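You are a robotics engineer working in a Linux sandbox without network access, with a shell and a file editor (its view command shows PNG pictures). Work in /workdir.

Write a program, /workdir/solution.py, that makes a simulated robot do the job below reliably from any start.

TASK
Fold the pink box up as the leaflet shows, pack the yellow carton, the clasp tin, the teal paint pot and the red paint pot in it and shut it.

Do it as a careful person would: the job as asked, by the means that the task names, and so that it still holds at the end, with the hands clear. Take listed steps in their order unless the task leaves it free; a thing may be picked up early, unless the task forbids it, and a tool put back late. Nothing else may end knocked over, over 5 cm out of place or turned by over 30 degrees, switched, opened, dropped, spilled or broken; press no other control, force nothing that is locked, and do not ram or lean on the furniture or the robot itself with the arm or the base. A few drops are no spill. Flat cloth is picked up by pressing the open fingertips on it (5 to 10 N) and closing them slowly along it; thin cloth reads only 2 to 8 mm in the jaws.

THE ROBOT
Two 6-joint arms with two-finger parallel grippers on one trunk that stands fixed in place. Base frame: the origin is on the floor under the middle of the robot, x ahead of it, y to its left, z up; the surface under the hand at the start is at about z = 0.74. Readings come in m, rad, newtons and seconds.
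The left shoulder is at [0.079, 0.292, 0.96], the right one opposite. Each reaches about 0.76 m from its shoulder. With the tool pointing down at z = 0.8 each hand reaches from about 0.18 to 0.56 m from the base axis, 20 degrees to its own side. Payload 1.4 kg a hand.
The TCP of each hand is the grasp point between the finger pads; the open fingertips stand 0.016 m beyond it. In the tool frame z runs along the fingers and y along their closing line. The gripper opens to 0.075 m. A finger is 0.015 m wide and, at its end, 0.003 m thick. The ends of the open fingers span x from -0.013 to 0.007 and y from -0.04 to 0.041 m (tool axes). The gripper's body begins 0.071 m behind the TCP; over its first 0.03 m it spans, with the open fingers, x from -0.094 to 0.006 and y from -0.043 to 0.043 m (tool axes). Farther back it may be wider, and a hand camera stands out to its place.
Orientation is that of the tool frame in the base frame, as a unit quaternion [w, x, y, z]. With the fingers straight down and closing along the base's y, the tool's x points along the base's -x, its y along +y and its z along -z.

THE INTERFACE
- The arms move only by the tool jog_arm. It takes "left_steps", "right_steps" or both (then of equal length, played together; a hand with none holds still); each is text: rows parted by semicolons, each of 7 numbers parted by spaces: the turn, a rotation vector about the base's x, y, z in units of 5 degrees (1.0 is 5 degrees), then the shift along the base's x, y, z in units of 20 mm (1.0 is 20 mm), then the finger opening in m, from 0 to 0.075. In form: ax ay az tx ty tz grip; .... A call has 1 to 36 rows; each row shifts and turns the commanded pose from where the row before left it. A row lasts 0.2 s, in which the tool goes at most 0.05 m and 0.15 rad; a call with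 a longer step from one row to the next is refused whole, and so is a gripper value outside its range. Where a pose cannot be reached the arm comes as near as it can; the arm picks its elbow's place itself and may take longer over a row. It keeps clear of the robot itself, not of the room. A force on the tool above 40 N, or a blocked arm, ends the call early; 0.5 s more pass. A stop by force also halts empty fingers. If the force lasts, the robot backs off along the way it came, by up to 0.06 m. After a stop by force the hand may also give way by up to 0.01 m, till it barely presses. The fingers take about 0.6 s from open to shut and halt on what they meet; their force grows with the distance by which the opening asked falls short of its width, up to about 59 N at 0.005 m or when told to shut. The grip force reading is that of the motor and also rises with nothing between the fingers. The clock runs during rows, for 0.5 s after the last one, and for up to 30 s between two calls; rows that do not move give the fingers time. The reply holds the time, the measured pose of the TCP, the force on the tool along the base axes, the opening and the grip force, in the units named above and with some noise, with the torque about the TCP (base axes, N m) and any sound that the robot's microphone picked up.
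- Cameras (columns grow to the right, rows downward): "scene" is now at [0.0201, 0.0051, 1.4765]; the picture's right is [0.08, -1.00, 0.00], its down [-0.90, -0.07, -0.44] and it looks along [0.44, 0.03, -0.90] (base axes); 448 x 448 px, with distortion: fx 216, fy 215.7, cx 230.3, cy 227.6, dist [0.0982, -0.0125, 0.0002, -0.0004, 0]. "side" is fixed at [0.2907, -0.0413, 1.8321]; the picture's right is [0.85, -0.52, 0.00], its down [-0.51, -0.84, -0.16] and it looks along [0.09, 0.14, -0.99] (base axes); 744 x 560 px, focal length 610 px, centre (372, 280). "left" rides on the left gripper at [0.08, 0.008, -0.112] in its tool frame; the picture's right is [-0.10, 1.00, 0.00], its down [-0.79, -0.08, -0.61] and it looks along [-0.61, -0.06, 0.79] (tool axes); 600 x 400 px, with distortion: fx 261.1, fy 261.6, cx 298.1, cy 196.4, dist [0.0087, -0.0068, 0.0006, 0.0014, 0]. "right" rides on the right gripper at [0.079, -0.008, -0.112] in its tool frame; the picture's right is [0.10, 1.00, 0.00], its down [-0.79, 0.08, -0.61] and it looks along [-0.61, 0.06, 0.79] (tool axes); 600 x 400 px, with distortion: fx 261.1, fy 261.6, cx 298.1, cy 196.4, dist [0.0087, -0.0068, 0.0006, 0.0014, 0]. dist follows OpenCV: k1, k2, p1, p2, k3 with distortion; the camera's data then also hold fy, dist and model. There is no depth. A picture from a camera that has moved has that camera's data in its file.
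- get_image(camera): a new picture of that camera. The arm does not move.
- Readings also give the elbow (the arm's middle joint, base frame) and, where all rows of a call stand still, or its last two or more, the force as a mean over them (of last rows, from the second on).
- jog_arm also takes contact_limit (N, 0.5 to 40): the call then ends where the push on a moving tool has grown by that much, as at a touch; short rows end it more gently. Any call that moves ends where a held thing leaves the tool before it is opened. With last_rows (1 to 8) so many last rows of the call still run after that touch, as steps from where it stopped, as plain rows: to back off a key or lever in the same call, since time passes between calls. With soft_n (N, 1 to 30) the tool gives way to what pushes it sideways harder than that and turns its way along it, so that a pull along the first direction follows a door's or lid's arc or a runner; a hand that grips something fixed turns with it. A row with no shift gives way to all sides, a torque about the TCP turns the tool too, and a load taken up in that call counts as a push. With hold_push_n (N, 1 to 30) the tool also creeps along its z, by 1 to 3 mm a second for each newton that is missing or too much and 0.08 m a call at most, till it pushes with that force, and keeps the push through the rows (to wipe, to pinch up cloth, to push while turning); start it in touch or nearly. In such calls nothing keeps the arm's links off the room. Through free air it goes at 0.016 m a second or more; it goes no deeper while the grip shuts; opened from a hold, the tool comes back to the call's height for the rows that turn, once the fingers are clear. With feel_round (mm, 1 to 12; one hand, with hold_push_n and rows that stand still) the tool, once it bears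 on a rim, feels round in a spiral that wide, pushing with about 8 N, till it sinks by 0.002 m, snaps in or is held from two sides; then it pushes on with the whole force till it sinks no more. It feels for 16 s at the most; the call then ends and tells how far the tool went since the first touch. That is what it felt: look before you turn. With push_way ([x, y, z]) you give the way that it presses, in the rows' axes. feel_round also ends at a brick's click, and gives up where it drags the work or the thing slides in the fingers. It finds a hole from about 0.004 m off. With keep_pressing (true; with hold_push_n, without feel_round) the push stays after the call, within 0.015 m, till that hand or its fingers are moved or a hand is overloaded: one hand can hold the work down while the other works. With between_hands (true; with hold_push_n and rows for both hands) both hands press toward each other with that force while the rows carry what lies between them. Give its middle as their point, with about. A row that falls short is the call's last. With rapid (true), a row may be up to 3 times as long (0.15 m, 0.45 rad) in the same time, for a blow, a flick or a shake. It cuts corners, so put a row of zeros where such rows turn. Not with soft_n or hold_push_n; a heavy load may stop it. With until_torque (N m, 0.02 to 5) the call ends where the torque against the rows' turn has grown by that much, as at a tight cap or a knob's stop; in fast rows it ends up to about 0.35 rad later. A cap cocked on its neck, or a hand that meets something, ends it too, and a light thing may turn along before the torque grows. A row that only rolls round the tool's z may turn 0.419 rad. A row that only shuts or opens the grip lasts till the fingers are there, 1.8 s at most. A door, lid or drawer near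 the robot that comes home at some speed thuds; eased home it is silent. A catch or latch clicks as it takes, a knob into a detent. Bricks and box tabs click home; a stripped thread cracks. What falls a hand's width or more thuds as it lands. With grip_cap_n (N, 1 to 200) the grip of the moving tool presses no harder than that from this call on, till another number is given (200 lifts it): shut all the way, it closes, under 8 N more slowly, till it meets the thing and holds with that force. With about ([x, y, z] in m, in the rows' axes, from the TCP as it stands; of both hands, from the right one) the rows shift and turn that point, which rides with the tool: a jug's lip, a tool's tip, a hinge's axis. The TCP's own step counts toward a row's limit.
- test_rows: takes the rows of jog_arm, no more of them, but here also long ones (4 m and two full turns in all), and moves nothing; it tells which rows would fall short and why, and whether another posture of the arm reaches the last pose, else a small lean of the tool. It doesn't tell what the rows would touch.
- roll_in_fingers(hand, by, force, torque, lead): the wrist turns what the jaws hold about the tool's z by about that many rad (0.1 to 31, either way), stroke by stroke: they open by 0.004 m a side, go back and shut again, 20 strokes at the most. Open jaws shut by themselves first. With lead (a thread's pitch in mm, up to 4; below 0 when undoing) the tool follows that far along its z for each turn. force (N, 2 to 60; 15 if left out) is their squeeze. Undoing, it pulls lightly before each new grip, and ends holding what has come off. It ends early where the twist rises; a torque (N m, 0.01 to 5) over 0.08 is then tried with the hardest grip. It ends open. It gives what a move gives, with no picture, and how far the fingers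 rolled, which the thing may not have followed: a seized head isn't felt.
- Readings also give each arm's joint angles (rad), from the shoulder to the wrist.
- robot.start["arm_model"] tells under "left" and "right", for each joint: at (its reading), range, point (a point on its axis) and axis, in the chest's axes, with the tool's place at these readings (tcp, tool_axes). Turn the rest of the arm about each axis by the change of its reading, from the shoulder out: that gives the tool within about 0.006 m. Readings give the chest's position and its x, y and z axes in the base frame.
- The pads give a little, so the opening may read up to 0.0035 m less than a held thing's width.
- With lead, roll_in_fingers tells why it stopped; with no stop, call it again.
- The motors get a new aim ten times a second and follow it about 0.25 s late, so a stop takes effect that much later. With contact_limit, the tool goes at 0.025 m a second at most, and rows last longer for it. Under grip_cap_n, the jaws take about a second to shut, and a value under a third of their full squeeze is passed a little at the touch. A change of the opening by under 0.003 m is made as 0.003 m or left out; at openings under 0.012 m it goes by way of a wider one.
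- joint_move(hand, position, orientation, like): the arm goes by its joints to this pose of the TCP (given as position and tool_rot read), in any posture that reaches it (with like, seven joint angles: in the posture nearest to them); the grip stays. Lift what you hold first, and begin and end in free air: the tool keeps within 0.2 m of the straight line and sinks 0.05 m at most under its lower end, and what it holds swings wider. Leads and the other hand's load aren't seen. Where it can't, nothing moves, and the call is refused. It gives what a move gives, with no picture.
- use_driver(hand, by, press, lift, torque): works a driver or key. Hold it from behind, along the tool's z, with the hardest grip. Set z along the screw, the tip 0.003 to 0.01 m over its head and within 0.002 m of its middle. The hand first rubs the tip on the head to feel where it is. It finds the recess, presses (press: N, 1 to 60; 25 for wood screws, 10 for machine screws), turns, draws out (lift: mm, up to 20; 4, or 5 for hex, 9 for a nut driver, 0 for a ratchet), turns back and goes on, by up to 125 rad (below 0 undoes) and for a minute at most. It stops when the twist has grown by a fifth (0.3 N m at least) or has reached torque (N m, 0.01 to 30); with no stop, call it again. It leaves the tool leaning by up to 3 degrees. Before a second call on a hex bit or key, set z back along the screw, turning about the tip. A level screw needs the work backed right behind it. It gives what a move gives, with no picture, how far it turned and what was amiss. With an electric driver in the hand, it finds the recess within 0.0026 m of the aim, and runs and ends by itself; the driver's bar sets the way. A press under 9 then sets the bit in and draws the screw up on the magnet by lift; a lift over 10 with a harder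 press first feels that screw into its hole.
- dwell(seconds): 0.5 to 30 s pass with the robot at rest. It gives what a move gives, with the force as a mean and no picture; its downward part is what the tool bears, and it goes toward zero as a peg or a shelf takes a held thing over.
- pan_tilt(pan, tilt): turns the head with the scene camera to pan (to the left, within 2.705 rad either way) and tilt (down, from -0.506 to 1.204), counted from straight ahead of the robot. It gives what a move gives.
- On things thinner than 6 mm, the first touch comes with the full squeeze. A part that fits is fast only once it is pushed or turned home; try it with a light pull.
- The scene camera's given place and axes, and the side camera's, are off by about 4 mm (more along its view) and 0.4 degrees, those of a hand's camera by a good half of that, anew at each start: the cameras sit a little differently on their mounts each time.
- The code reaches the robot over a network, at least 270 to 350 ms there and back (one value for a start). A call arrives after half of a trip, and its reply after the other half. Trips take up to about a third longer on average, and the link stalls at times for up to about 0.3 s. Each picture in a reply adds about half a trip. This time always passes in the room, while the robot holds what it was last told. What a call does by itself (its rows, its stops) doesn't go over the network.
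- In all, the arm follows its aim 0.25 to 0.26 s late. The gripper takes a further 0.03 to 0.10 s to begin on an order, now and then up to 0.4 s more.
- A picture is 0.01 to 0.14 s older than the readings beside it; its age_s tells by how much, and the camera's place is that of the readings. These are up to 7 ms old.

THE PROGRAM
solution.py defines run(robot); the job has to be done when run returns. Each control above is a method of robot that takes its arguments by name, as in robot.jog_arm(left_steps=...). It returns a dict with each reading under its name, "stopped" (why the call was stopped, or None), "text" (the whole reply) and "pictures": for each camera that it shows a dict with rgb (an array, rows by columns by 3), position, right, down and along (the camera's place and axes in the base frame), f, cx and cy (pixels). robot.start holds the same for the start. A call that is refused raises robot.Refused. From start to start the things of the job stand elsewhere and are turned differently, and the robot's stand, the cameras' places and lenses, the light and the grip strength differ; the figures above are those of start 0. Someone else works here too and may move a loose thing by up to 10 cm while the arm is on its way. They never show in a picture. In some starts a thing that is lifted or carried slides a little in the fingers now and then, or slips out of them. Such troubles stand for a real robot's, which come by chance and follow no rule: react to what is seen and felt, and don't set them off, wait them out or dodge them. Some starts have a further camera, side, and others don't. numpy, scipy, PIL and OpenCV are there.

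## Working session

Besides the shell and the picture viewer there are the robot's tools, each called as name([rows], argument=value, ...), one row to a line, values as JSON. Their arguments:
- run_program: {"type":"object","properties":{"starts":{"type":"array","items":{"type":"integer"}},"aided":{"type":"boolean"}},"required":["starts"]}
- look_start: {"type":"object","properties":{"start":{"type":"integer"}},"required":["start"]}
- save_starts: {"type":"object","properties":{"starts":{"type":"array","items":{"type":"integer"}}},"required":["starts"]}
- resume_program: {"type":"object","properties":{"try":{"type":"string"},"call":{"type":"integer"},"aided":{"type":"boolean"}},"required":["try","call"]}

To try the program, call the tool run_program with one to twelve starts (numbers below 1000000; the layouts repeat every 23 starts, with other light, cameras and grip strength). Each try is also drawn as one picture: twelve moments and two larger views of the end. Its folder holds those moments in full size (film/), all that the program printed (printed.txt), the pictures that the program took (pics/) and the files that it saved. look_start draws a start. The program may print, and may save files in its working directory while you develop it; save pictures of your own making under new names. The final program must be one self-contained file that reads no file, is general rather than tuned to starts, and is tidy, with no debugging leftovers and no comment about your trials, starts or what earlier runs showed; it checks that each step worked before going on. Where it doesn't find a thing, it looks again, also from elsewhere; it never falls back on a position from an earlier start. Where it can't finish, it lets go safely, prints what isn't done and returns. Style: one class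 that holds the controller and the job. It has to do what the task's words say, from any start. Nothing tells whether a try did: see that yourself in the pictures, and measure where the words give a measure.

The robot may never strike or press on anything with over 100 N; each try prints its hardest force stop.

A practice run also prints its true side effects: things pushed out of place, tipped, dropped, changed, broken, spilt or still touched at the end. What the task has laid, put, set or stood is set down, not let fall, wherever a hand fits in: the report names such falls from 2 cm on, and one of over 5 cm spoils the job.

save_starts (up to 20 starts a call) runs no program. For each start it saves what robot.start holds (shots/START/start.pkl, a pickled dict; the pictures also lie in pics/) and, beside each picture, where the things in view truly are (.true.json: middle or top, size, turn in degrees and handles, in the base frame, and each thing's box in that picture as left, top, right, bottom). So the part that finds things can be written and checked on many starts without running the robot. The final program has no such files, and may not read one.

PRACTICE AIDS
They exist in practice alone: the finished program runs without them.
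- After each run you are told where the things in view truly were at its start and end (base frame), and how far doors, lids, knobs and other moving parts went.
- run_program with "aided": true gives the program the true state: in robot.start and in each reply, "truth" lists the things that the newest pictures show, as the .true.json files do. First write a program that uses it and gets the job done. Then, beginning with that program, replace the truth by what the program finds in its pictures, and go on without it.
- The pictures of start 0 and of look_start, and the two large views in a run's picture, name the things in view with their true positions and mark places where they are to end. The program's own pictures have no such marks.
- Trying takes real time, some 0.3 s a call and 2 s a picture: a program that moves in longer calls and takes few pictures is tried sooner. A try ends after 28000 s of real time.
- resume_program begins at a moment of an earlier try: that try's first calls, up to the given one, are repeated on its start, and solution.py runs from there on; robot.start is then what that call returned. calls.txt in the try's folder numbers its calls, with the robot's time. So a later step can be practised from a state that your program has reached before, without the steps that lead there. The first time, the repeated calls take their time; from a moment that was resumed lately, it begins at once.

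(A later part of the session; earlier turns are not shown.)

```bash
cd /workdir && wc -l src/*.py devlib.py solution.py && cat src/00_head.py src/10_arm.py
```

```text
  133 src/00_head.py
  218 src/10_arm.py
  344 src/20_see.py
  415 src/30_fold.py
  298 src/40_things.py
   31 src/50_job.py
  104 devlib.py
   22 solution.py
 1565 total
"""Folds the pink mailer box, packs the four things of the kit into it and shuts it.

Lengths are in mm, angles of the card in degrees, joint angles in rad. The world frame is the
robot's base frame lifted to the table top. The box has a frame of its own in the middle of its
floor: u runs across it, v towards the lid.
"""
import itertools
from collections import namedtuple
from functools import partial

import cv2
import numpy as np
from scipy import ndimage
from scipy.optimize import least_squares
from scipy.spatial.transform import Rotation

EX, EY, EZ = np.eye(3)
ORIGIN = 740.0 * EZ
SIDE = {"left": 1, "right": -1}
OTHER = {"left": "right", "right": "left"}

# The arms.
JOINT_RANGE = np.array([[-2.58, 2.58], [-1.536, 2.059], [0.035, 3.054],
                        [-1.536, 1.536], [0.035, 3.107], [-2.059, 2.059]])
JOINT_STIFFNESS = 1e3 * np.array([320, 350, 350, 17, 16.5, 10])
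JOINT_FRICTION = 1e-3 * np.array([0.7, 1.5, 1.5, 4.5, 4.5, 5.0])
UPPER_ARM, FOREARM, WRIST, ELBOW_KINK = 264.0, 252.24, 74.0, 0.24017
WRIST_TO_TCP = np.array([44.0, 0.0, 166.3])
FINGER_END = 16.0
# Spread of an arm's errors: joint zeros, place of the shoulder, place and turn of its camera.
ARM_SPREAD = np.array([.015, .015, .015, .07, .04, .04, 25, 10, 10, 2, 2, 2, .005, .005, .005])

# Corners of a gripper from the middle of its fingertips: x, y outside the finger, z (tool axes).
GRIPPER = np.array([(7, 3, 0), (-13, 3, 0), (6, 12, -28), (-40, 12, -28), (6, 33, -62), (-94, 33, -80),
                    (6, 38, -114), (-94, 38, -120), (82, -10, -128), (105, -10, -146)])
TRUNK_FRONT, TRUNK_TOP = 157.0, 124.0

# The things to pack: the hand that takes each, its size, the sums of log red, green and blue by which it
# stands out from the table, how far its shape alone counts from near, and its place and heading in the box.
Thing = namedtuple("Thing", "hand length width height tints shape slot")
THINGS = {
    "yellow carton": Thing("right", 85, 48, 26, [(3, 3, -3)], 0.6, (29, 20, 0)),
    "clasp tin": Thing("right", 50, 50, 22, [(3, 3, 3)], 1.0, (-45, 20, 0)),
    "teal paint pot": Thing("left", 34, 34, 32, [(-4, 4, 0), (-4, -2, 6)], 0.5, (-32, -29, -90)),
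    "red paint pot": Thing("left", 34, 34, 32, [(4, -4, 0), (6, 10, -16)], 0.5, (32, -29, -90)),
}
PACKING_PITCHES = (16, 24, 32)
ALL_PITCHES = (-8, 0, 8, 16, 24, 32, 41, 50)

# The map of the table.
CELL, MAP_LOW, MAP_HIGH = 4.0, (150, -620), (860, 620)

# The blank: each panel with its parent, a point of its crease, the way out from it, its corners.
CARD = 2.5
Panel = namedtuple("Panel", "parent crease out corners")
Aim = namedtuple("Aim", "tcp axes grip force")


def across(near_width, near, far_width, far):
    """Corners of a panel that lies across the middle line of the blank."""
    return [(-near_width, near), (near_width, near), (far_width, far), (-far_width, far)]


PANELS = {
    "floor": Panel(None, (0, 0), (0, 1), across(86.5, -71.5, 86.5, 71.5)),
    "front wall": Panel("floor", (0, -71.5), (0, -1), across(87.5, -71.5, 87.5, -116.6)),
    "wall top": Panel("front wall", (0, -116.6), (0, -1), across(84, -116.6, 84, -123.4)),
    "inner wall": Panel("wall top", (0, -123.4), (0, -1), across(84, -123.4, 81.5, -167)),
    "back wall": Panel("floor", (0, 71.5), (0, 1), across(87.5, 71.5, 87.5, 116.6)),
    "lid": Panel("back wall", (0, 116.6), (0, 1), across(82, 116.6, 82, 250)),
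    "flap": Panel("lid", (0, 250), (0, 1), across(77, 250, 66, 288)),
}
for _name, _parent, _crease, _out, _corners in [
        ("side", "floor", (86.5, 0), (1, 0), [(86.5, -68.2), (132, -68.2), (132, 68.2), (86.5, 68.2)]),
        ("front ear", "{} side", (110, -68.2), (0, -1),
         [(89.5, -68.2), (130, -68.2), (130, -106), (120, -127), (89.5, -127)]),
        ("back ear", "{} side", (110, 68.2), (0, 1),
         [(89.5, 68.2), (130, 68.2), (130, 101), (120, 121.5), (89.5, 121.5)]),
        ("wing", "lid", (82, 183), (1, 0),
         [(82, 123.5), (94, 127.5), (104, 138), (119.5, 165), (119.5, 229), (82, 244.4)]),
        ("tab", "inner wall", (48, -167), (0, -1), [(31, -167), (64.5, -167), (64, -170), (31.5, -170)])]:
    for _hand, _side in SIDE.items():
        _flip = np.array([-_side, 1])
        PANELS[f"{_hand} {_name}"] = Panel(_parent.format(_hand), _crease * _flip, _out * _flip, _corners * _flip)

SIDES_UP = {f"{hand} {name}": angle for hand in SIDE for name, angle in (("side", 90), ("front ear", 90), ("back ear", 81))}
TRAY = {**SIDES_UP, "front wall": 90, "wall top": 81, "inner wall": 99}

# Where the box stands for each part of the work (x, y from the lane, turn), how far it is folded when
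# it gets there, and the room that the hands need beside it (from and to in u, from and to in v).
Station = namedtuple("Station", "place folds room")
STATIONS = {
    "sides": Station((372, 0, -90), {}, (-215, 215, -5, 90)),
    "front": Station((402, 0, -45), SIDES_UP, (-60, 25, -250, 0)),
    "wings": Station((350, 0, -90), TRAY, (-220, 220, 180, 270)),
    "lid": Station((400, 60, -180), TRAY, (-80, 5, 0, 390)),
}
PIVOT = 60.0


class Stuck(Exception):
    """The job cannot go on."""


def turn(vector):
    """Rotation matrix of a rotation vector."""
    return cv2.Rodrigues(np.asarray(vector, float))[0]


def turn_of(matrix):
    """Rotation vector of a rotation matrix."""
    return Rotation.from_matrix(matrix).as_rotvec()


def about(axis, degrees):
    return turn(np.asarray(axis) * np.radians(degrees))


def unit(vectors):
    return vectors / np.maximum(np.linalg.norm(vectors, axis=-1, keepdims=True), 1e-9)


def flat(point, z=0.0):
    """The point over or under the given one at height z."""
    return np.array([point[0], point[1], z], float)


def polar(degrees):
    return np.array([np.cos(np.radians(degrees)), np.sin(np.radians(degrees))])


def wrap(degrees, period=360):
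    return (degrees + period / 2) % period - period / 2


class BoxPacker:
    """Drives both arms, reads the cameras and does the job."""

    def __init__(self, robot):
        self.robot = robot
        self.reading = robot.start
        self.skew = {hand: np.zeros(15) for hand in SIDE}
        self.mount, self.sent, self.aim, self.lead, self.heading = {}, {}, {}, {}, {}
        for hand in SIDE:
            self.sync(hand)
            tcp, axes = self.sent[hand]
            eye, view = self.read_place(robot.start["pictures"][hand])
            self.mount[hand] = axes.T @ (eye - tcp), axes.T @ view
        self.place = np.zeros(3)
        self.folds = dict.fromkeys(PANELS, 0.0)

    # ------------------------------------------------------------------ kinematics

    @staticmethod
    def forward(hand, q):
        """TCP, tool axes and Jacobian of an ideal arm at these joint angles."""
        side = SIDE[hand]
        radial = flat(polar(np.degrees(-side * q[0])))
        level = np.array([-radial[1], radial[0], 0])
        base = np.array([60.0, 300 * side, 220])
        shoulder = base + 20 * radial
        slopes = q[1], q[1] + q[2] - ELBOW_KINK, q[1] + q[2] + q[3]
        upper, lower, last = (radial * np.sin(a) + EZ * np.cos(a) for a in slopes)
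        elbow = shoulder + UPPER_ARM * upper
        cuff = elbow + FOREARM * lower
        wrist = cuff + WRIST * last
        pivot = np.cross(last, level)
        z = last * np.sin(q[4]) - side * level * np.cos(q[4])
        x = -turn(-side * z * q[5]) @ pivot
        axes = np.column_stack([x, np.cross(z, x), z])
        tcp = wrist + axes @ WRIST_TO_TCP
        joints = np.array([-side * EZ, level, level, level, side * pivot, -side * z])
        arms = tcp - np.array([base, shoulder, elbow, cuff, wrist, wrist])
        return tcp, axes, np.hstack([np.cross(joints, arms), joints]).T

    @staticmethod
    def inverse(hand, tcp, axes):
        """Joint angles of an ideal arm for this pose; the elbow is straight where it is too far."""
        side = SIDE[hand]
        wrist = tcp - axes @ WRIST_TO_TCP - (60, 300 * side, 220)
        radial = unit(flat(wrist))
        level = np.array([-radial[1], radial[0], 0])
        z = axes[:, 2]
        pitch = np.arctan2(z @ radial, -z[2])
        out, up = wrist @ radial - 20 - WRIST * np.sin(pitch), wrist[2] + WRIST * np.cos(pitch)
        bend = np.arccos(np.clip((out ** 2 + up ** 2 - UPPER_ARM ** 2 - FOREARM ** 2)
                                 / (2 * UPPER_ARM * FOREARM), -1, 1))
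        lift = np.arctan2(out, up) - np.arctan2(FOREARM * np.sin(bend), UPPER_ARM + FOREARM * np.cos(bend))
        pivot = radial * np.cos(pitch) + EZ * np.sin(pitch)
        roll = np.arctan2(np.cross(pivot, axes[:, 0]) @ z, -pivot @ axes[:, 0])
        return np.array([-side * np.arctan2(radial[1], radial[0]), lift, bend + ELBOW_KINK,
                         np.pi - pitch - lift - bend - ELBOW_KINK,
                         np.pi / 2 + side * np.arcsin(z @ level), side * roll])

    def angles(self, hand):
        """The joint angles as they are read."""
        tcp = 1e3 * np.array(self.reading[hand + "_position"]) - ORIGIN
        axes = Rotation.from_quat(np.roll(self.reading[hand + "_tool_rot"], -1)).as_matrix()
        return self.inverse(hand, tcp, axes)

    def true_pose(self, hand, q=None, skew=None):
        """Where the tool truly is at these readings (the present ones by default)."""
        skew = self.skew[hand] if skew is None else skew
        tcp, axes, _ = self.forward(hand, (self.angles(hand) if q is None else q) + skew[:6])
        return tcp + skew[6:9], axes

    def joints(self, hand, aim):
        """The readings at which the tool truly is at its aim."""
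        return self.inverse(hand, aim.tcp - self.skew[hand][6:9], aim.axes) - self.skew[hand][:6]

    def slack(self, hand, aim):
        """How far the arm is from its joint limits and from full stretch at this aim (rad)."""
        q = self.joints(hand, aim)
        return min(*(q - JOINT_RANGE[:, 0]), *(JOINT_RANGE[:, 1] - q), (q[2] - ELBOW_KINK - 0.25) / 2)

    # ------------------------------------------------------------------ moving

    @staticmethod
    def stance(hand, out, tilt=0.0, pitch=0.0):
        """Tool axes with the jaws closing along `out`.

        The hand leans towards `out` by `tilt` and towards its camera by `pitch`. The camera is on
        the robot's side or on the hand's own.
        """
        camera = np.cross(EZ, out)
        camera = camera * np.sign(camera @ (-1, 0.7 * SIDE[hand], 0))
        upright = np.column_stack([camera, np.cross(camera, EZ), -EZ])
        return about(np.cross(EZ, out), tilt) @ about(np.cross(EZ, camera), pitch) @ upright

    @staticmethod
    def tip_at(point, axes, grip=0.0, finger=None, force=(0, 0, 0)):
        """The aim that puts a fingertip at a point: the one on the side `finger`, else their middle."""
        shift = 0 if finger is None else np.sign(axes[:, 1] @ finger) * grip / 2
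        return Aim(point - axes @ (0, shift, FINGER_END), axes, grip, np.array(force, float))

    def tip(self, hand, finger=None):
        """Where that fingertip is now."""
        tcp, axes = self.true_pose(hand)
        return tcp - self.tip_at(np.zeros(3), axes, self.opening(hand), finger).tcp

    def opening(self, hand):
        return 1e3 * self.reading[hand + "_gripper_width"]

    def sync(self, hand):
        """Takes the measured pose for the commanded one."""
        self.sent[hand] = self.forward(hand, self.angles(hand))[:2]
        grip = self.aim[hand].grip if hand in self.aim else min(75.0, self.opening(hand))
        self.aim[hand] = Aim(*self.true_pose(hand), grip, np.zeros(3))
        self.lead[hand], self.heading[hand] = np.zeros(6), np.zeros(6)

    def rows(self, hand, aims, speed):
        """The jog rows along straight lines through the aims, each with the state it leaves."""
        rows, start, (tcp, axes), heading = [], self.aim[hand], self.sent[hand], self.heading[hand]
        before = self.joints(hand, start)
        for end in aims:
            swing = turn_of(end.axes @ start.axes.T)
            count = max(1, int(np.ceil(max(np.linalg.norm(end.tcp - start.tcp) / (0.2 * speed),
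                                           np.linalg.norm(swing) / 0.14))))
            for part in np.arange(1, count + 1) / count:
                aim = Aim(start.tcp + part * (end.tcp - start.tcp), turn(part * swing) @ start.axes,
                          start.grip + part * (end.grip - start.grip), start.force + part * (end.force - start.force))
                q = self.joints(hand, aim)
                heading, before = np.clip(heading + (q - before) / 0.002, -1, 1), q
                load = np.r_[aim.force, np.cross(FINGER_END * aim.axes[:, 2], aim.force)] @ self.forward(hand, q)[2]
                q = q + self.lead[hand] + JOINT_FRICTION * heading + load / JOINT_STIFFNESS
                next_tcp, next_axes, _ = self.forward(hand, np.clip(q, *(JOINT_RANGE + (0.02, -0.02)).T))
                step = np.r_[np.degrees(turn_of(next_axes @ axes.T)) / 5, (next_tcp - tcp) / 20]
                split = int(max(np.linalg.norm(step[:3]) / 1.7, np.linalg.norm(step[3:]) / 2.45)) + 1
                text = " ".join(f"{x:.4f}" for x in (*step / split, aim.grip / 1e3))
                tcp, axes = next_tcp, next_axes
                rows += [(text, aim, (tcp, axes), heading)] * split
            start = end
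        return rows

    def move(self, paths, speed=200.0, **options):
        """Takes each hand in `paths` through its aims; tells whether they got there unhindered."""
        rows = {hand: self.rows(hand, aims, speed) for hand, aims in paths.items()}
        length = max(map(len, rows.values()))
        for own in rows.values():
            own += [(f"0 0 0 0 0 0 {own[-1][1].grip / 1e3:.4f}", *own[-1][1:])] * (length - len(own))
        for first in range(0, length, 36):
            steps = {hand + "_steps": ";".join(row[0] for row in own[first:first + 36]) for hand, own in rows.items()}
            self.reading = self.robot.jog_arm(**steps, **options)
            self.clicks += self.reading["text"].count("click")
            for hand, own in rows.items():
                _, self.aim[hand], self.sent[hand], self.heading[hand] = own[first:first + 36][-1]
            if self.reading["stopped"] or "out of reach" in self.reading["text"]:
                for hand in rows:
                    self.sync(hand)
                return False
        return True

    def go(self, hand, *aims, **options):
        return self.move({hand: aims}, **options)

    def shifted(self, hand, shift, **changes):
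        """The hand's present aim, shifted and without force."""
        aim = self.aim[hand]
        return aim._replace(**{"tcp": aim.tcp + shift, "force": np.zeros(3), **changes})

    def route(self, hand, goal, over):
        """Aims that lead to the goal by the joints, with the TCP at least `over` high on the way."""
        ends = [aim._replace(tcp=flat(aim.tcp, max(over, aim.tcp[2])), force=np.zeros(3))
                for aim in (self.aim[hand], goal)]
        first, last = (self.joints(hand, aim) for aim in ends)
        count = 1 + int(max(np.linalg.norm(ends[1].tcp - ends[0].tcp) / 35,
                            np.linalg.norm(turn_of(ends[1].axes @ ends[0].axes.T)) / 0.13))
        aims = ends[:1] if ends[0].tcp[2] > self.aim[hand].tcp[2] + 1 else []
        for part in np.arange(1, count + 1) / count:
            tcp, axes = self.true_pose(hand, first + part * (last - first))
            aims.append(goal._replace(tcp=flat(tcp, max(tcp[2], over)), axes=axes, force=np.zeros(3)))
        return aims + [goal]

    def travel(self, goals, over=110.0):
        """Brings each hand in `goals` to its aim through free air."""
        for hand in goals:
            self.lead[hand] = np.zeros(6)
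        if not self.move({hand: self.route(hand, goal, over) for hand, goal in goals.items()}):
            raise Stuck("an arm was stopped on its way")

    def settle(self, *hands, within=0.8):
        """Makes up for what the soft joints fall short of the aim."""
        for _ in range(3):
            off = [hand for hand in hands
                   if np.linalg.norm(self.true_pose(hand)[0] - self.aim[hand].tcp) > within]
            if not off:
                return
            for hand in off:
                short = np.clip(self.joints(hand, self.aim[hand]) - self.angles(hand), -0.03, 0.03)
                self.lead[hand] += short
                self.heading[hand] = np.where(np.abs(short) > 0.001, np.sign(short), self.heading[hand])
            self.move({hand: [self.aim[hand]] for hand in off})

    def parked(self, hand):
        return Aim(np.array([250.0, 280 * SIDE[hand], 280]), self.stance(hand, EY, pitch=20),
                   self.aim[hand].grip, np.zeros(3))

    def park(self, *hands):
        goals = {hand: self.parked(hand) for hand in hands
                 if np.linalg.norm(self.aim[hand].tcp - self.parked(hand).tcp) > 20}
        if goals:
            self.travel(goals, over=130)

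    def swing_aside(self):
        """Both hands from their parking places to where they hide nothing from the head camera."""
        aims = {}
        for hand, side in SIDE.items():
            swing, base = about(EZ, 45 * side), np.array([60.0, 300 * side, 0])
            aim = self.parked(hand)
            aims[hand] = aim._replace(tcp=base + swing @ (aim.tcp - base), axes=swing @ aim.axes)
        self.travel(aims)
```

```bash
cd /workdir && cat src/20_see.py
```

```text
    # ------------------------------------------------------------------ cameras

    @staticmethod
    def read_place(picture):
        """Place and axes of a camera as its picture tells them."""
        view = np.column_stack([picture[key] for key in ("right", "down", "along")])
        return 1e3 * np.array(picture["position"]) - ORIGIN, Rotation.from_matrix(view).as_matrix()

    def camera_pose(self, hand, q, skew=None):
        """True place and axes of a hand's camera at these readings."""
        skew = self.skew[hand] if skew is None else skew
        tcp, axes = self.true_pose(hand, q, skew)
        eye, view = self.mount[hand]
        return tcp + axes @ (eye + skew[9:12]), axes @ turn(skew[12:]) @ view

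    def shoot(self, camera):
        """A new picture, with the camera's place `eye` and its axes `view` in the world frame."""
        picture = dict(self.robot.get_image(camera=camera)["pictures"][camera])
        eye, view = self.read_place(picture)
        if camera in SIDE:
            axes = view @ self.mount[camera][1].T
            picture["q"] = self.inverse(camera, eye - axes @ self.mount[camera][0], axes)
            eye, view = self.camera_pose(camera, picture["q"])
        picture.update(eye=eye, view=view, smooth=cv2.GaussianBlur(picture["rgb"].astype(np.float32), (0, 0), 0.7))
        return picture

    @staticmethod
    def project(picture, points):
        """Pixels of world points; those behind the camera or far to its side land outside the picture."""
        seen = (points - picture["eye"]) @ picture["view"]
        x, y = np.moveaxis(seen[..., :2] / np.maximum(seen[..., 2:], 1.0), -1, 0)
        k1, k2, p1, p2, _ = picture.get("dist", np.zeros(5))
        square = np.minimum(x * x + y * y, 3.0)
        gain = 1 + k1 * square + k2 * square ** 2
        x, y = x * gain + 2 * p1 * x * y + p2 * (square + 2 * x * x), y * gain + 2 * p2 * x * y + p1 * (square + 2 * y * y)
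        pixels = np.stack([picture["f"] * x + picture["cx"], picture.get("fy", picture["f"]) * y + picture["cy"]], -1)
        return np.where(seen[..., 2:] > 20, pixels, -1e4).clip(-1e4, 1e4)

    @staticmethod
    def sample(picture, pixels):
        """Colours at a grid of pixels; black outside the picture."""
        return cv2.remap(picture["smooth"], pixels.astype(np.float32), None, cv2.INTER_LINEAR)

    def plan_view(self, picture, low, high, step, z=0.0):
        """A grid of points between two corners at height z, and the picture's colours at them."""
        x, y = np.meshgrid(np.arange(low[0], high[0], step), np.arange(low[1], high[1], step), indexing="ij")
        points = np.stack([x, y, np.full(x.shape, z)], -1)
        return points, self.sample(picture, self.project(picture, points))

    # ------------------------------------------------------------------ the model of the box

    @staticmethod
    def frames(place, folds):
        """For each panel, the turn and shift that take its points from the flat blank into the world."""
        frames = {None: (about(EZ, place[2]), flat(place, CARD / 2))}
        for name, panel in PANELS.items():
            axes, shift = frames[panel.parent]
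            if folds.get(name):
                bend, crease = about((panel.out[1], -panel.out[0], 0), folds[name]), flat(panel.crease)
                axes, shift = axes @ bend, shift + axes @ (crease - bend @ crease)
            frames[name] = axes, shift
        return tuple(np.array([frames[name][k] for name in PANELS]) for k in (0, 1))

    def spot(self, u, v, z=0.0):
        """World point of a point in the box's frame."""
        return flat(self.place) + self.way(u, v, z)

    def way(self, u, v, z=0.0):
        """World direction of a direction in the box's frame."""
        return about(EZ, self.place[2]) @ (u, v, z)

    @staticmethod
    def sides(corners):
        """Start, run and outward normal of each side of a convex polygon."""
        corners = np.array(corners, float)
        runs = np.roll(corners, -1, 0) - corners
        normals = unit(runs[:, ::-1] * (1, -1))
        return corners, runs, normals * np.sign(((corners - corners.mean(0)) * normals).sum(1))[:, None]

    def first_hit(self, frames, eye, rays):
        """For each ray from the eye, the first panel that it meets (-1: none) and how far off that is."""
        hit, depth = np.full(len(rays), -1), np.full(len(rays), np.inf)
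        for index, (panel, axes, shift) in enumerate(zip(PANELS.values(), *frames)):
            start, runs = (eye - shift) @ axes, rays @ axes
            reach = -start[2] / np.where(np.abs(runs[:, 2]) < 1e-6, 1e-6, runs[:, 2])
            corners, _, normals = self.sides(panel.corners)
            inside = ((start + reach[:, None] * runs)[:, :2] @ normals.T <= (corners * normals).sum(1)).all(1)
            nearer = inside & (reach > 0) & (reach < depth)
            hit[nearer], depth[nearer] = index, reach[nearer]
        return hit, depth

    def borders(self):
        """Points round the panels: their panel, place, run and way out in it, and whether the card is cut there."""
        found = []
        for index, panel in enumerate(PANELS.values()):
            for corner, run, normal in zip(*self.sides(panel.corners)):
                length = np.linalg.norm(run)
                found += [(index, *(corner + run * at / length), 0, *run / length, 0, *normal, 0)
                          for at in np.linspace(3, length - 3, int(length / 5)) if length > 12]
        owner, local, runs, outs = np.split(np.array(found), (1, 4, 7), axis=1)
        blank = self.frames(np.zeros(3), {})
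        cut = self.first_hit(blank, 1e6 * EZ, unit(local + 0.5 * outs - 1e6 * EZ))[0] < 0
        return owner[:, 0].astype(int), local, runs, outs, cut

    def edges(self, picture, frames):
        """The box's edges that show in a picture.

        Gives points on them as panel and place in it, their pixels, the normals in the picture, and
        whether the pink ends there, at the room or at a white cut face, or only changes its shade.
        """
        owner, local, runs, outs, cut = (np.repeat(part, 2, axis=0) for part in self.rims)
        local[:, 2] = np.resize((CARD / 2, -CARD / 2), len(local))
        faces, runs, outs = (np.einsum("nij,nj->ni", frames[0][owner], part) for part in (unit(local * EZ), runs, outs))
        points = self.carried(frames, owner, local)
        rays = points - picture["eye"]
        depth = np.linalg.norm(rays, axis=1)
        white = cut & ((rays * outs).sum(1) < -0.25 * depth)
        beyond = unit(np.cross(runs, rays))
        beyond *= np.sign((beyond * np.where(white[:, None], -faces, outs)).sum(1))[:, None]
        within, front = self.first_hit(frames, picture["eye"], unit(rays - 2 * beyond))
        behind, far = self.first_hit(frames, picture["eye"], unit(rays + 3.5 * beyond))
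        bent = np.abs((frames[0][behind][:, :, 2] * faces).sum(1)) < 0.8
        outline = (((beyond * faces).sum(1) > 0) & ((beyond * outs).sum(1) > 0.12)
                   & ((behind < 0) | (far > depth + 14) & (behind != owner) & (bent | (points[:, 2] > 9))))
        pixels = self.project(picture, points)
        keep = ((within >= 0) & (front > depth - 6) & (far > depth - 6)
                & np.where(white, (behind < 0) | (points[:, 2] > 9), outline)
                & (pixels > 6).all(1) & (pixels < np.array(picture["rgb"].shape[1::-1]) - 7).all(1))
        along = unit(self.project(picture, points + runs) - pixels)
        normals = along[:, ::-1] * (1, -1)
        normals *= np.sign(((self.project(picture, points + beyond) - pixels) * normals).sum(1))[:, None]
        return owner[keep], local[keep], pixels[keep], normals[keep], (white | (behind < 0))[keep]

    @staticmethod
    def carried(frames, owner, local):
        return np.einsum("nij,nj->ni", frames[0][owner], local) + frames[1][owner]

    def contrast(self, picture, pixels, normals, lone, reach):
        """Offsets across each edge and how much the picture looks like that edge there (1: clearly)."""
        offsets = np.arange(-reach - 2.5, reach + 2.6, 0.5)
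        colours = self.sample(picture, pixels[:, None] + normals[:, None] * offsets[:, None]) + 8
        logs = np.log(colours)
        step = logs[:, 3:-7] - logs[:, 7:-3]
        outline = (1.25 * step[..., 0] - step[..., 1]) / 0.08
        shade = np.abs(step.mean(-1)) / 0.05
        light = colours[..., 0] > 0.3 * np.percentile(picture["smooth"][::8, ::8, 0], 90)
        open_view = light[:, :-10] & light[:, 10:]
        return offsets[5:-5], np.where(lone[:, None], outline, shade) * open_view, open_view.mean(1) > 0.5

    def fit(self, picture, camera=(0, 0), place=(0, 0), folds=None, reaches=(12, 8, 5, 3, 3)):
        """Fits the model to the edges in a picture.

        `camera` and `place` give the spread of their shift and turn, `folds` that of each crease
        that may have moved. Gives the picture with its camera moved, the box's place, its folds,
        the information on the change of all these, and the number of edge points that agree.
        """
        folds = folds or {}
        spread = np.r_[np.repeat(camera, 3), place[0], place[0], place[1], list(folds.values())]
        free = np.flatnonzero(spread)

        def state(x):
            change = np.zeros(len(spread))
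            change[free] = x * spread[free]
            bent = {name: self.folds[name] + by for name, by in zip(folds, change[9:])}
            return (dict(picture, eye=picture["eye"] + change[:3], view=turn(change[3:6]) @ picture["view"]),
                    self.place + change[6:9], {**self.folds, **bent})

        x, information, agree = np.zeros(len(free)), np.eye(len(free)), 0
        for reach in reaches:
            moved, *box = state(x)
            owner, local, pixels, normals, lone = self.edges(moved, self.frames(*box))
            if len(owner) < 12:
                break
            offsets, strength, _ = self.contrast(picture, pixels, normals, lone, reach)
            strength = np.sqrt(strength.clip(0))
            best = (strength * (1 - 0.4 * (offsets / reach) ** 2))[:, 1:-1].argmax(1) + 1
            before, peak, after = (strength[np.arange(len(best)), best + k] for k in (-1, 0, 1))
            off = offsets[best] + (0.25 * (after - before) / np.maximum(2 * peak - before - after, 1e-3)).clip(-.5, .5)
            slopes = np.zeros((len(owner), len(free)))
            for k, nudge in enumerate(0.01 * np.eye(len(free))):
                moved, *box = state(x + nudge)
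                shifted = self.project(moved, self.carried(self.frames(*box), owner, local))
                slopes[:, k] = ((shifted - pixels) * normals).sum(1) / 0.01
            step, scale = np.zeros(len(free)), reach / 4
            for _ in range(6):
                weight = (peak > 0.8) * np.where(lone, 0.5, 0.2) / (scale ** 2 + (off - slopes @ step) ** 2)
                information = (slopes.T * weight) @ slopes + np.eye(len(free))
                step = np.linalg.solve(information, (slopes.T * weight) @ off - x)
            x = x + step
            agree = int(((peak > 0.8) & (np.abs(off - slopes @ step) < 1)).sum())
        return *state(x), information / np.outer(spread[free], spread[free]), agree

    def support(self, picture, folds):
        """How many more of the model's edge points show in a picture than fail to, and the share that do."""
        _, _, pixels, normals, lone = self.edges(picture, self.frames(self.place, folds))
        if not len(pixels):
            return 0.0, 0.0
        _, strength, in_view = self.contrast(picture, pixels, normals, lone, 2)
        shown = strength.max(1).clip(0, 1.5)[in_view & lone] / 1.5
        return (shown - 0.4).sum(), shown.sum() / max(len(shown), 40)

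    def measure(self, picture, names):
        """Updates the box's place and the named folds from a picture; tells whether the model fits it."""
        for reaches in (20, 12, 8, 5, 3), (5, 3):
            self.place = self.fit(picture, place=(8, 3), reaches=reaches)[1]
            for name in names:
                self.folds[name] = max(range(-4, 125, 4), key=lambda angle: (
                    self.support(picture, {**self.folds, name: angle})[0] - abs(angle - self.folds[name]) / 100))
        _, self.place, self.folds, _, _ = self.fit(picture, place=(4, 2), folds=dict.fromkeys(names, 4), reaches=(4, 3))
        self.share = self.support(picture, self.folds)[1]
        return self.share > 0.55

    def viewpoint(self, hand, point):
        """An aim from which the hand's camera sees a point of the table from above, clear of the fingers."""
        for pitch in range(-10, 41, 5):
            axes = self.stance(hand, EY, pitch=pitch)
            eye = flat(point, 270) - EX * 270 * np.tan(np.radians(pitch + 19))
            aim = Aim(eye - axes @ self.mount[hand][0], axes, 0.0, np.zeros(3))
            if self.slack(hand, aim) > 0.1:
                break
        return aim._replace(tcp=np.maximum(aim.tcp, (250, -np.inf, 130)))

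    def look(self, hand, u, v, *names, parked=True):
        """Looks at the box from over one of its points, and updates its place and the named folds."""
        if self.aim[OTHER[hand]].force.any():
            self.let_go(OTHER[hand], rise=90)
        if parked:
            self.park(OTHER[hand])
        for _ in range(2):
            place, folds = self.place.copy(), dict(self.folds)
            self.travel({hand: self.viewpoint(hand, self.spot(u, v))}, over=125)
            if self.measure(self.shoot(hand), names):
                return
            self.place, self.folds = place, folds
            self.find_box(self.overview())
        raise Stuck("the box does not look as it should")

    # ------------------------------------------------------------------ finding the blank

    def overview(self, pan=0.0):
        """A picture from the head with both arms out of its way."""
        self.park(*SIDE)
        self.swing_aside()
        self.reading = self.robot.pan_tilt(pan=pan, tilt=1.0)
        picture = self.shoot("scene")
        self.park(*SIDE)
        return picture

    def panels(self, place, folds):
        """The corners of each panel in the world."""
        return [np.array([flat(corner) for corner in panel.corners]) @ axes.T + shift
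                for panel, axes, shift in zip(PANELS.values(), *self.frames(place, folds))]

    @staticmethod
    def paint(shape, outlines):
        """A mask with these outlines (rows, columns) filled."""
        mask = np.zeros(shape, np.uint8)
        for outline in outlines:
            cv2.fillPoly(mask, [np.round(outline[:, 1::-1]).astype(np.int32)], 1)
        return mask

    def find_box(self, picture):
        """Finds the box, folded as far as it is, in a picture from the head."""
        step, eye = 5.0, picture["eye"]
        points, colours = self.plan_view(picture, (-80, -650), (1050, 650), step)
        pink = np.log(colours + 8) @ (1.3, -1.6, 0.6)
        middle = pink[(np.abs(points[..., :2] - (480, 0)) < (180, 330)).all(-1)]
        pink = ((pink - np.percentile(middle, 30)) / np.ptp(np.percentile(middle, (30, 88)))).clip(0, 1)
        best, guess = -np.inf, flat(self.place)
        for yaw in range(0, 360, 3):
            shadows = [eye + (corners - eye) * eye[2] / (eye[2] - corners[:, 2:])
                       for corners in self.panels((*guess[:2], yaw), self.folds)]
            shape = self.paint((129, 129), [(shadow - guess) / step + 64 for shadow in shadows]).astype(np.float32)
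            shape = 2 * shape - cv2.dilate(shape, np.ones((11, 11)))
            score = cv2.matchTemplate(pink.astype(np.float32), shape, cv2.TM_CCORR) / (shape > 0).sum()
            if score.max() > best:
                row, column = np.unravel_index(score.argmax(), score.shape)
                best, self.place = score.max(), np.array([*points[row + 64, column + 64, :2], wrap(yaw)])
        self.place = self.fit(picture, camera=(3, 0.002), place=(10, 4), reaches=(5, 3, 2))[1]
        return best > 0.5

    def survey_poses(self, hand, count=8):
        """Poses that differ well from each other and in which the hand's camera sees the blank."""
        side, picture = SIDE[hand], self.robot.start["pictures"][hand]
        corners = np.concatenate(self.panels(self.place, self.folds))
        poses = []
        for x, y, z, lean, pitch, roll in itertools.product(
                (310, 390, 470, 550), (-70, 20, 110), (100, 150), (-10, 15, 40), (0, 25), (-40, 0, 90)):
            axes = about(EX, -side * lean) @ about(EY, -pitch) @ about(EZ, -side * roll) @ self.stance(hand, EY)
            aim = Aim(np.array([x, side * y, z], float), axes, 0.0, np.zeros(3))
            q, wrist = self.joints(hand, aim), aim.tcp - axes @ WRIST_TO_TCP
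            eye, view = self.camera_pose(hand, q)
            pixels = self.project(dict(picture, eye=eye, view=view), corners)
            if (self.slack(hand, aim) > 0.2 and min(eye[0], wrist[0] - 40) > 200 and eye[2] > 120
                    and max(abs(eye[1]), abs(wrist[1])) < 240
                    and ((pixels > 0) & (pixels < (600, 280))).all(1).mean() > 0.45):
                poses.append((q, aim))
        chosen = [self.joints(hand, self.aim[hand])]
        picked = []
        for _ in range(min(count, len(poses))):
            picked.append(max(poses, key=lambda pose: min(np.linalg.norm(pose[0] - q) for q in chosen)))
            chosen.append(picked[-1][0])
        order = min(itertools.permutations(range(len(picked))),
                    key=lambda tour: np.abs(np.diff([chosen[k + 1] for k in (-1, *tour, -1)], axis=0)).max(1).sum())
        return [picked[k][1] for k in order]

    def calibrate(self):
        """Learns where each hand and its camera truly are from pictures of the flat blank."""
        sights, first = [], self.place.copy()
        for hand in SIDE:
            for aim in self.survey_poses(hand):
                self.travel({hand: aim}, over=100)
                picture = self.shoot(hand)
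                seen, _, _, information, agree = self.fit(picture, camera=(15, 0.06), reaches=(36, 30, 20, 12, 8, 5, 3, 3))
                if agree > 50:
                    lever = np.eye(6)
                    lever[:3, 3:] = np.cross(np.eye(3), seen["eye"] - self.true_pose(hand)[0]).T
                    doubt = np.linalg.inv(information) + lever @ np.diag([0.8] * 3 + [0.003] * 3) ** 2 @ lever.T
                    sights.append((hand, picture["q"], self.place.copy(), seen["eye"], seen["view"],
                                   np.linalg.inv(np.linalg.cholesky(doubt))))
                    self.adjust(sights, first)
            self.park(hand)
        return all(sum(sight[0] == hand for sight in sights) >= 4 for hand in SIDE)

    def adjust(self, sights, first):
        """The arms' errors and the blank's place that explain all sights of it best."""
        def misfit(x):
            skews, place = dict(zip(SIDE, x[:30].reshape(2, 15) * ARM_SPREAD)), first + x[30:] * (6, 6, 1)
            errors = [x]
            for hand, q, assumed, eye, view, weight in sights:
                swing = about(EZ, place[2] - assumed[2])
                own_eye, own_view = self.camera_pose(hand, q, skews[hand])
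                errors.append(weight @ np.r_[flat(place) + swing @ (eye - flat(assumed)) - own_eye,
                                             turn_of(swing @ view @ own_view.T)])
            return np.concatenate(errors)

        start = np.r_[self.skew["left"] / ARM_SPREAD, self.skew["right"] / ARM_SPREAD, (self.place - first) / (6, 6, 1)]
        result = least_squares(misfit, start, loss="soft_l1", f_scale=2, max_nfev=12)
        self.place = first + result.x[30:] * (6, 6, 1)
        for hand, skew in zip(SIDE, result.x[:30].reshape(2, 15) * ARM_SPREAD):
            q = self.joints(hand, self.aim[hand])
            self.skew[hand] = skew
            self.aim[hand] = Aim(*self.true_pose(hand, q), *self.aim[hand][2:])
```

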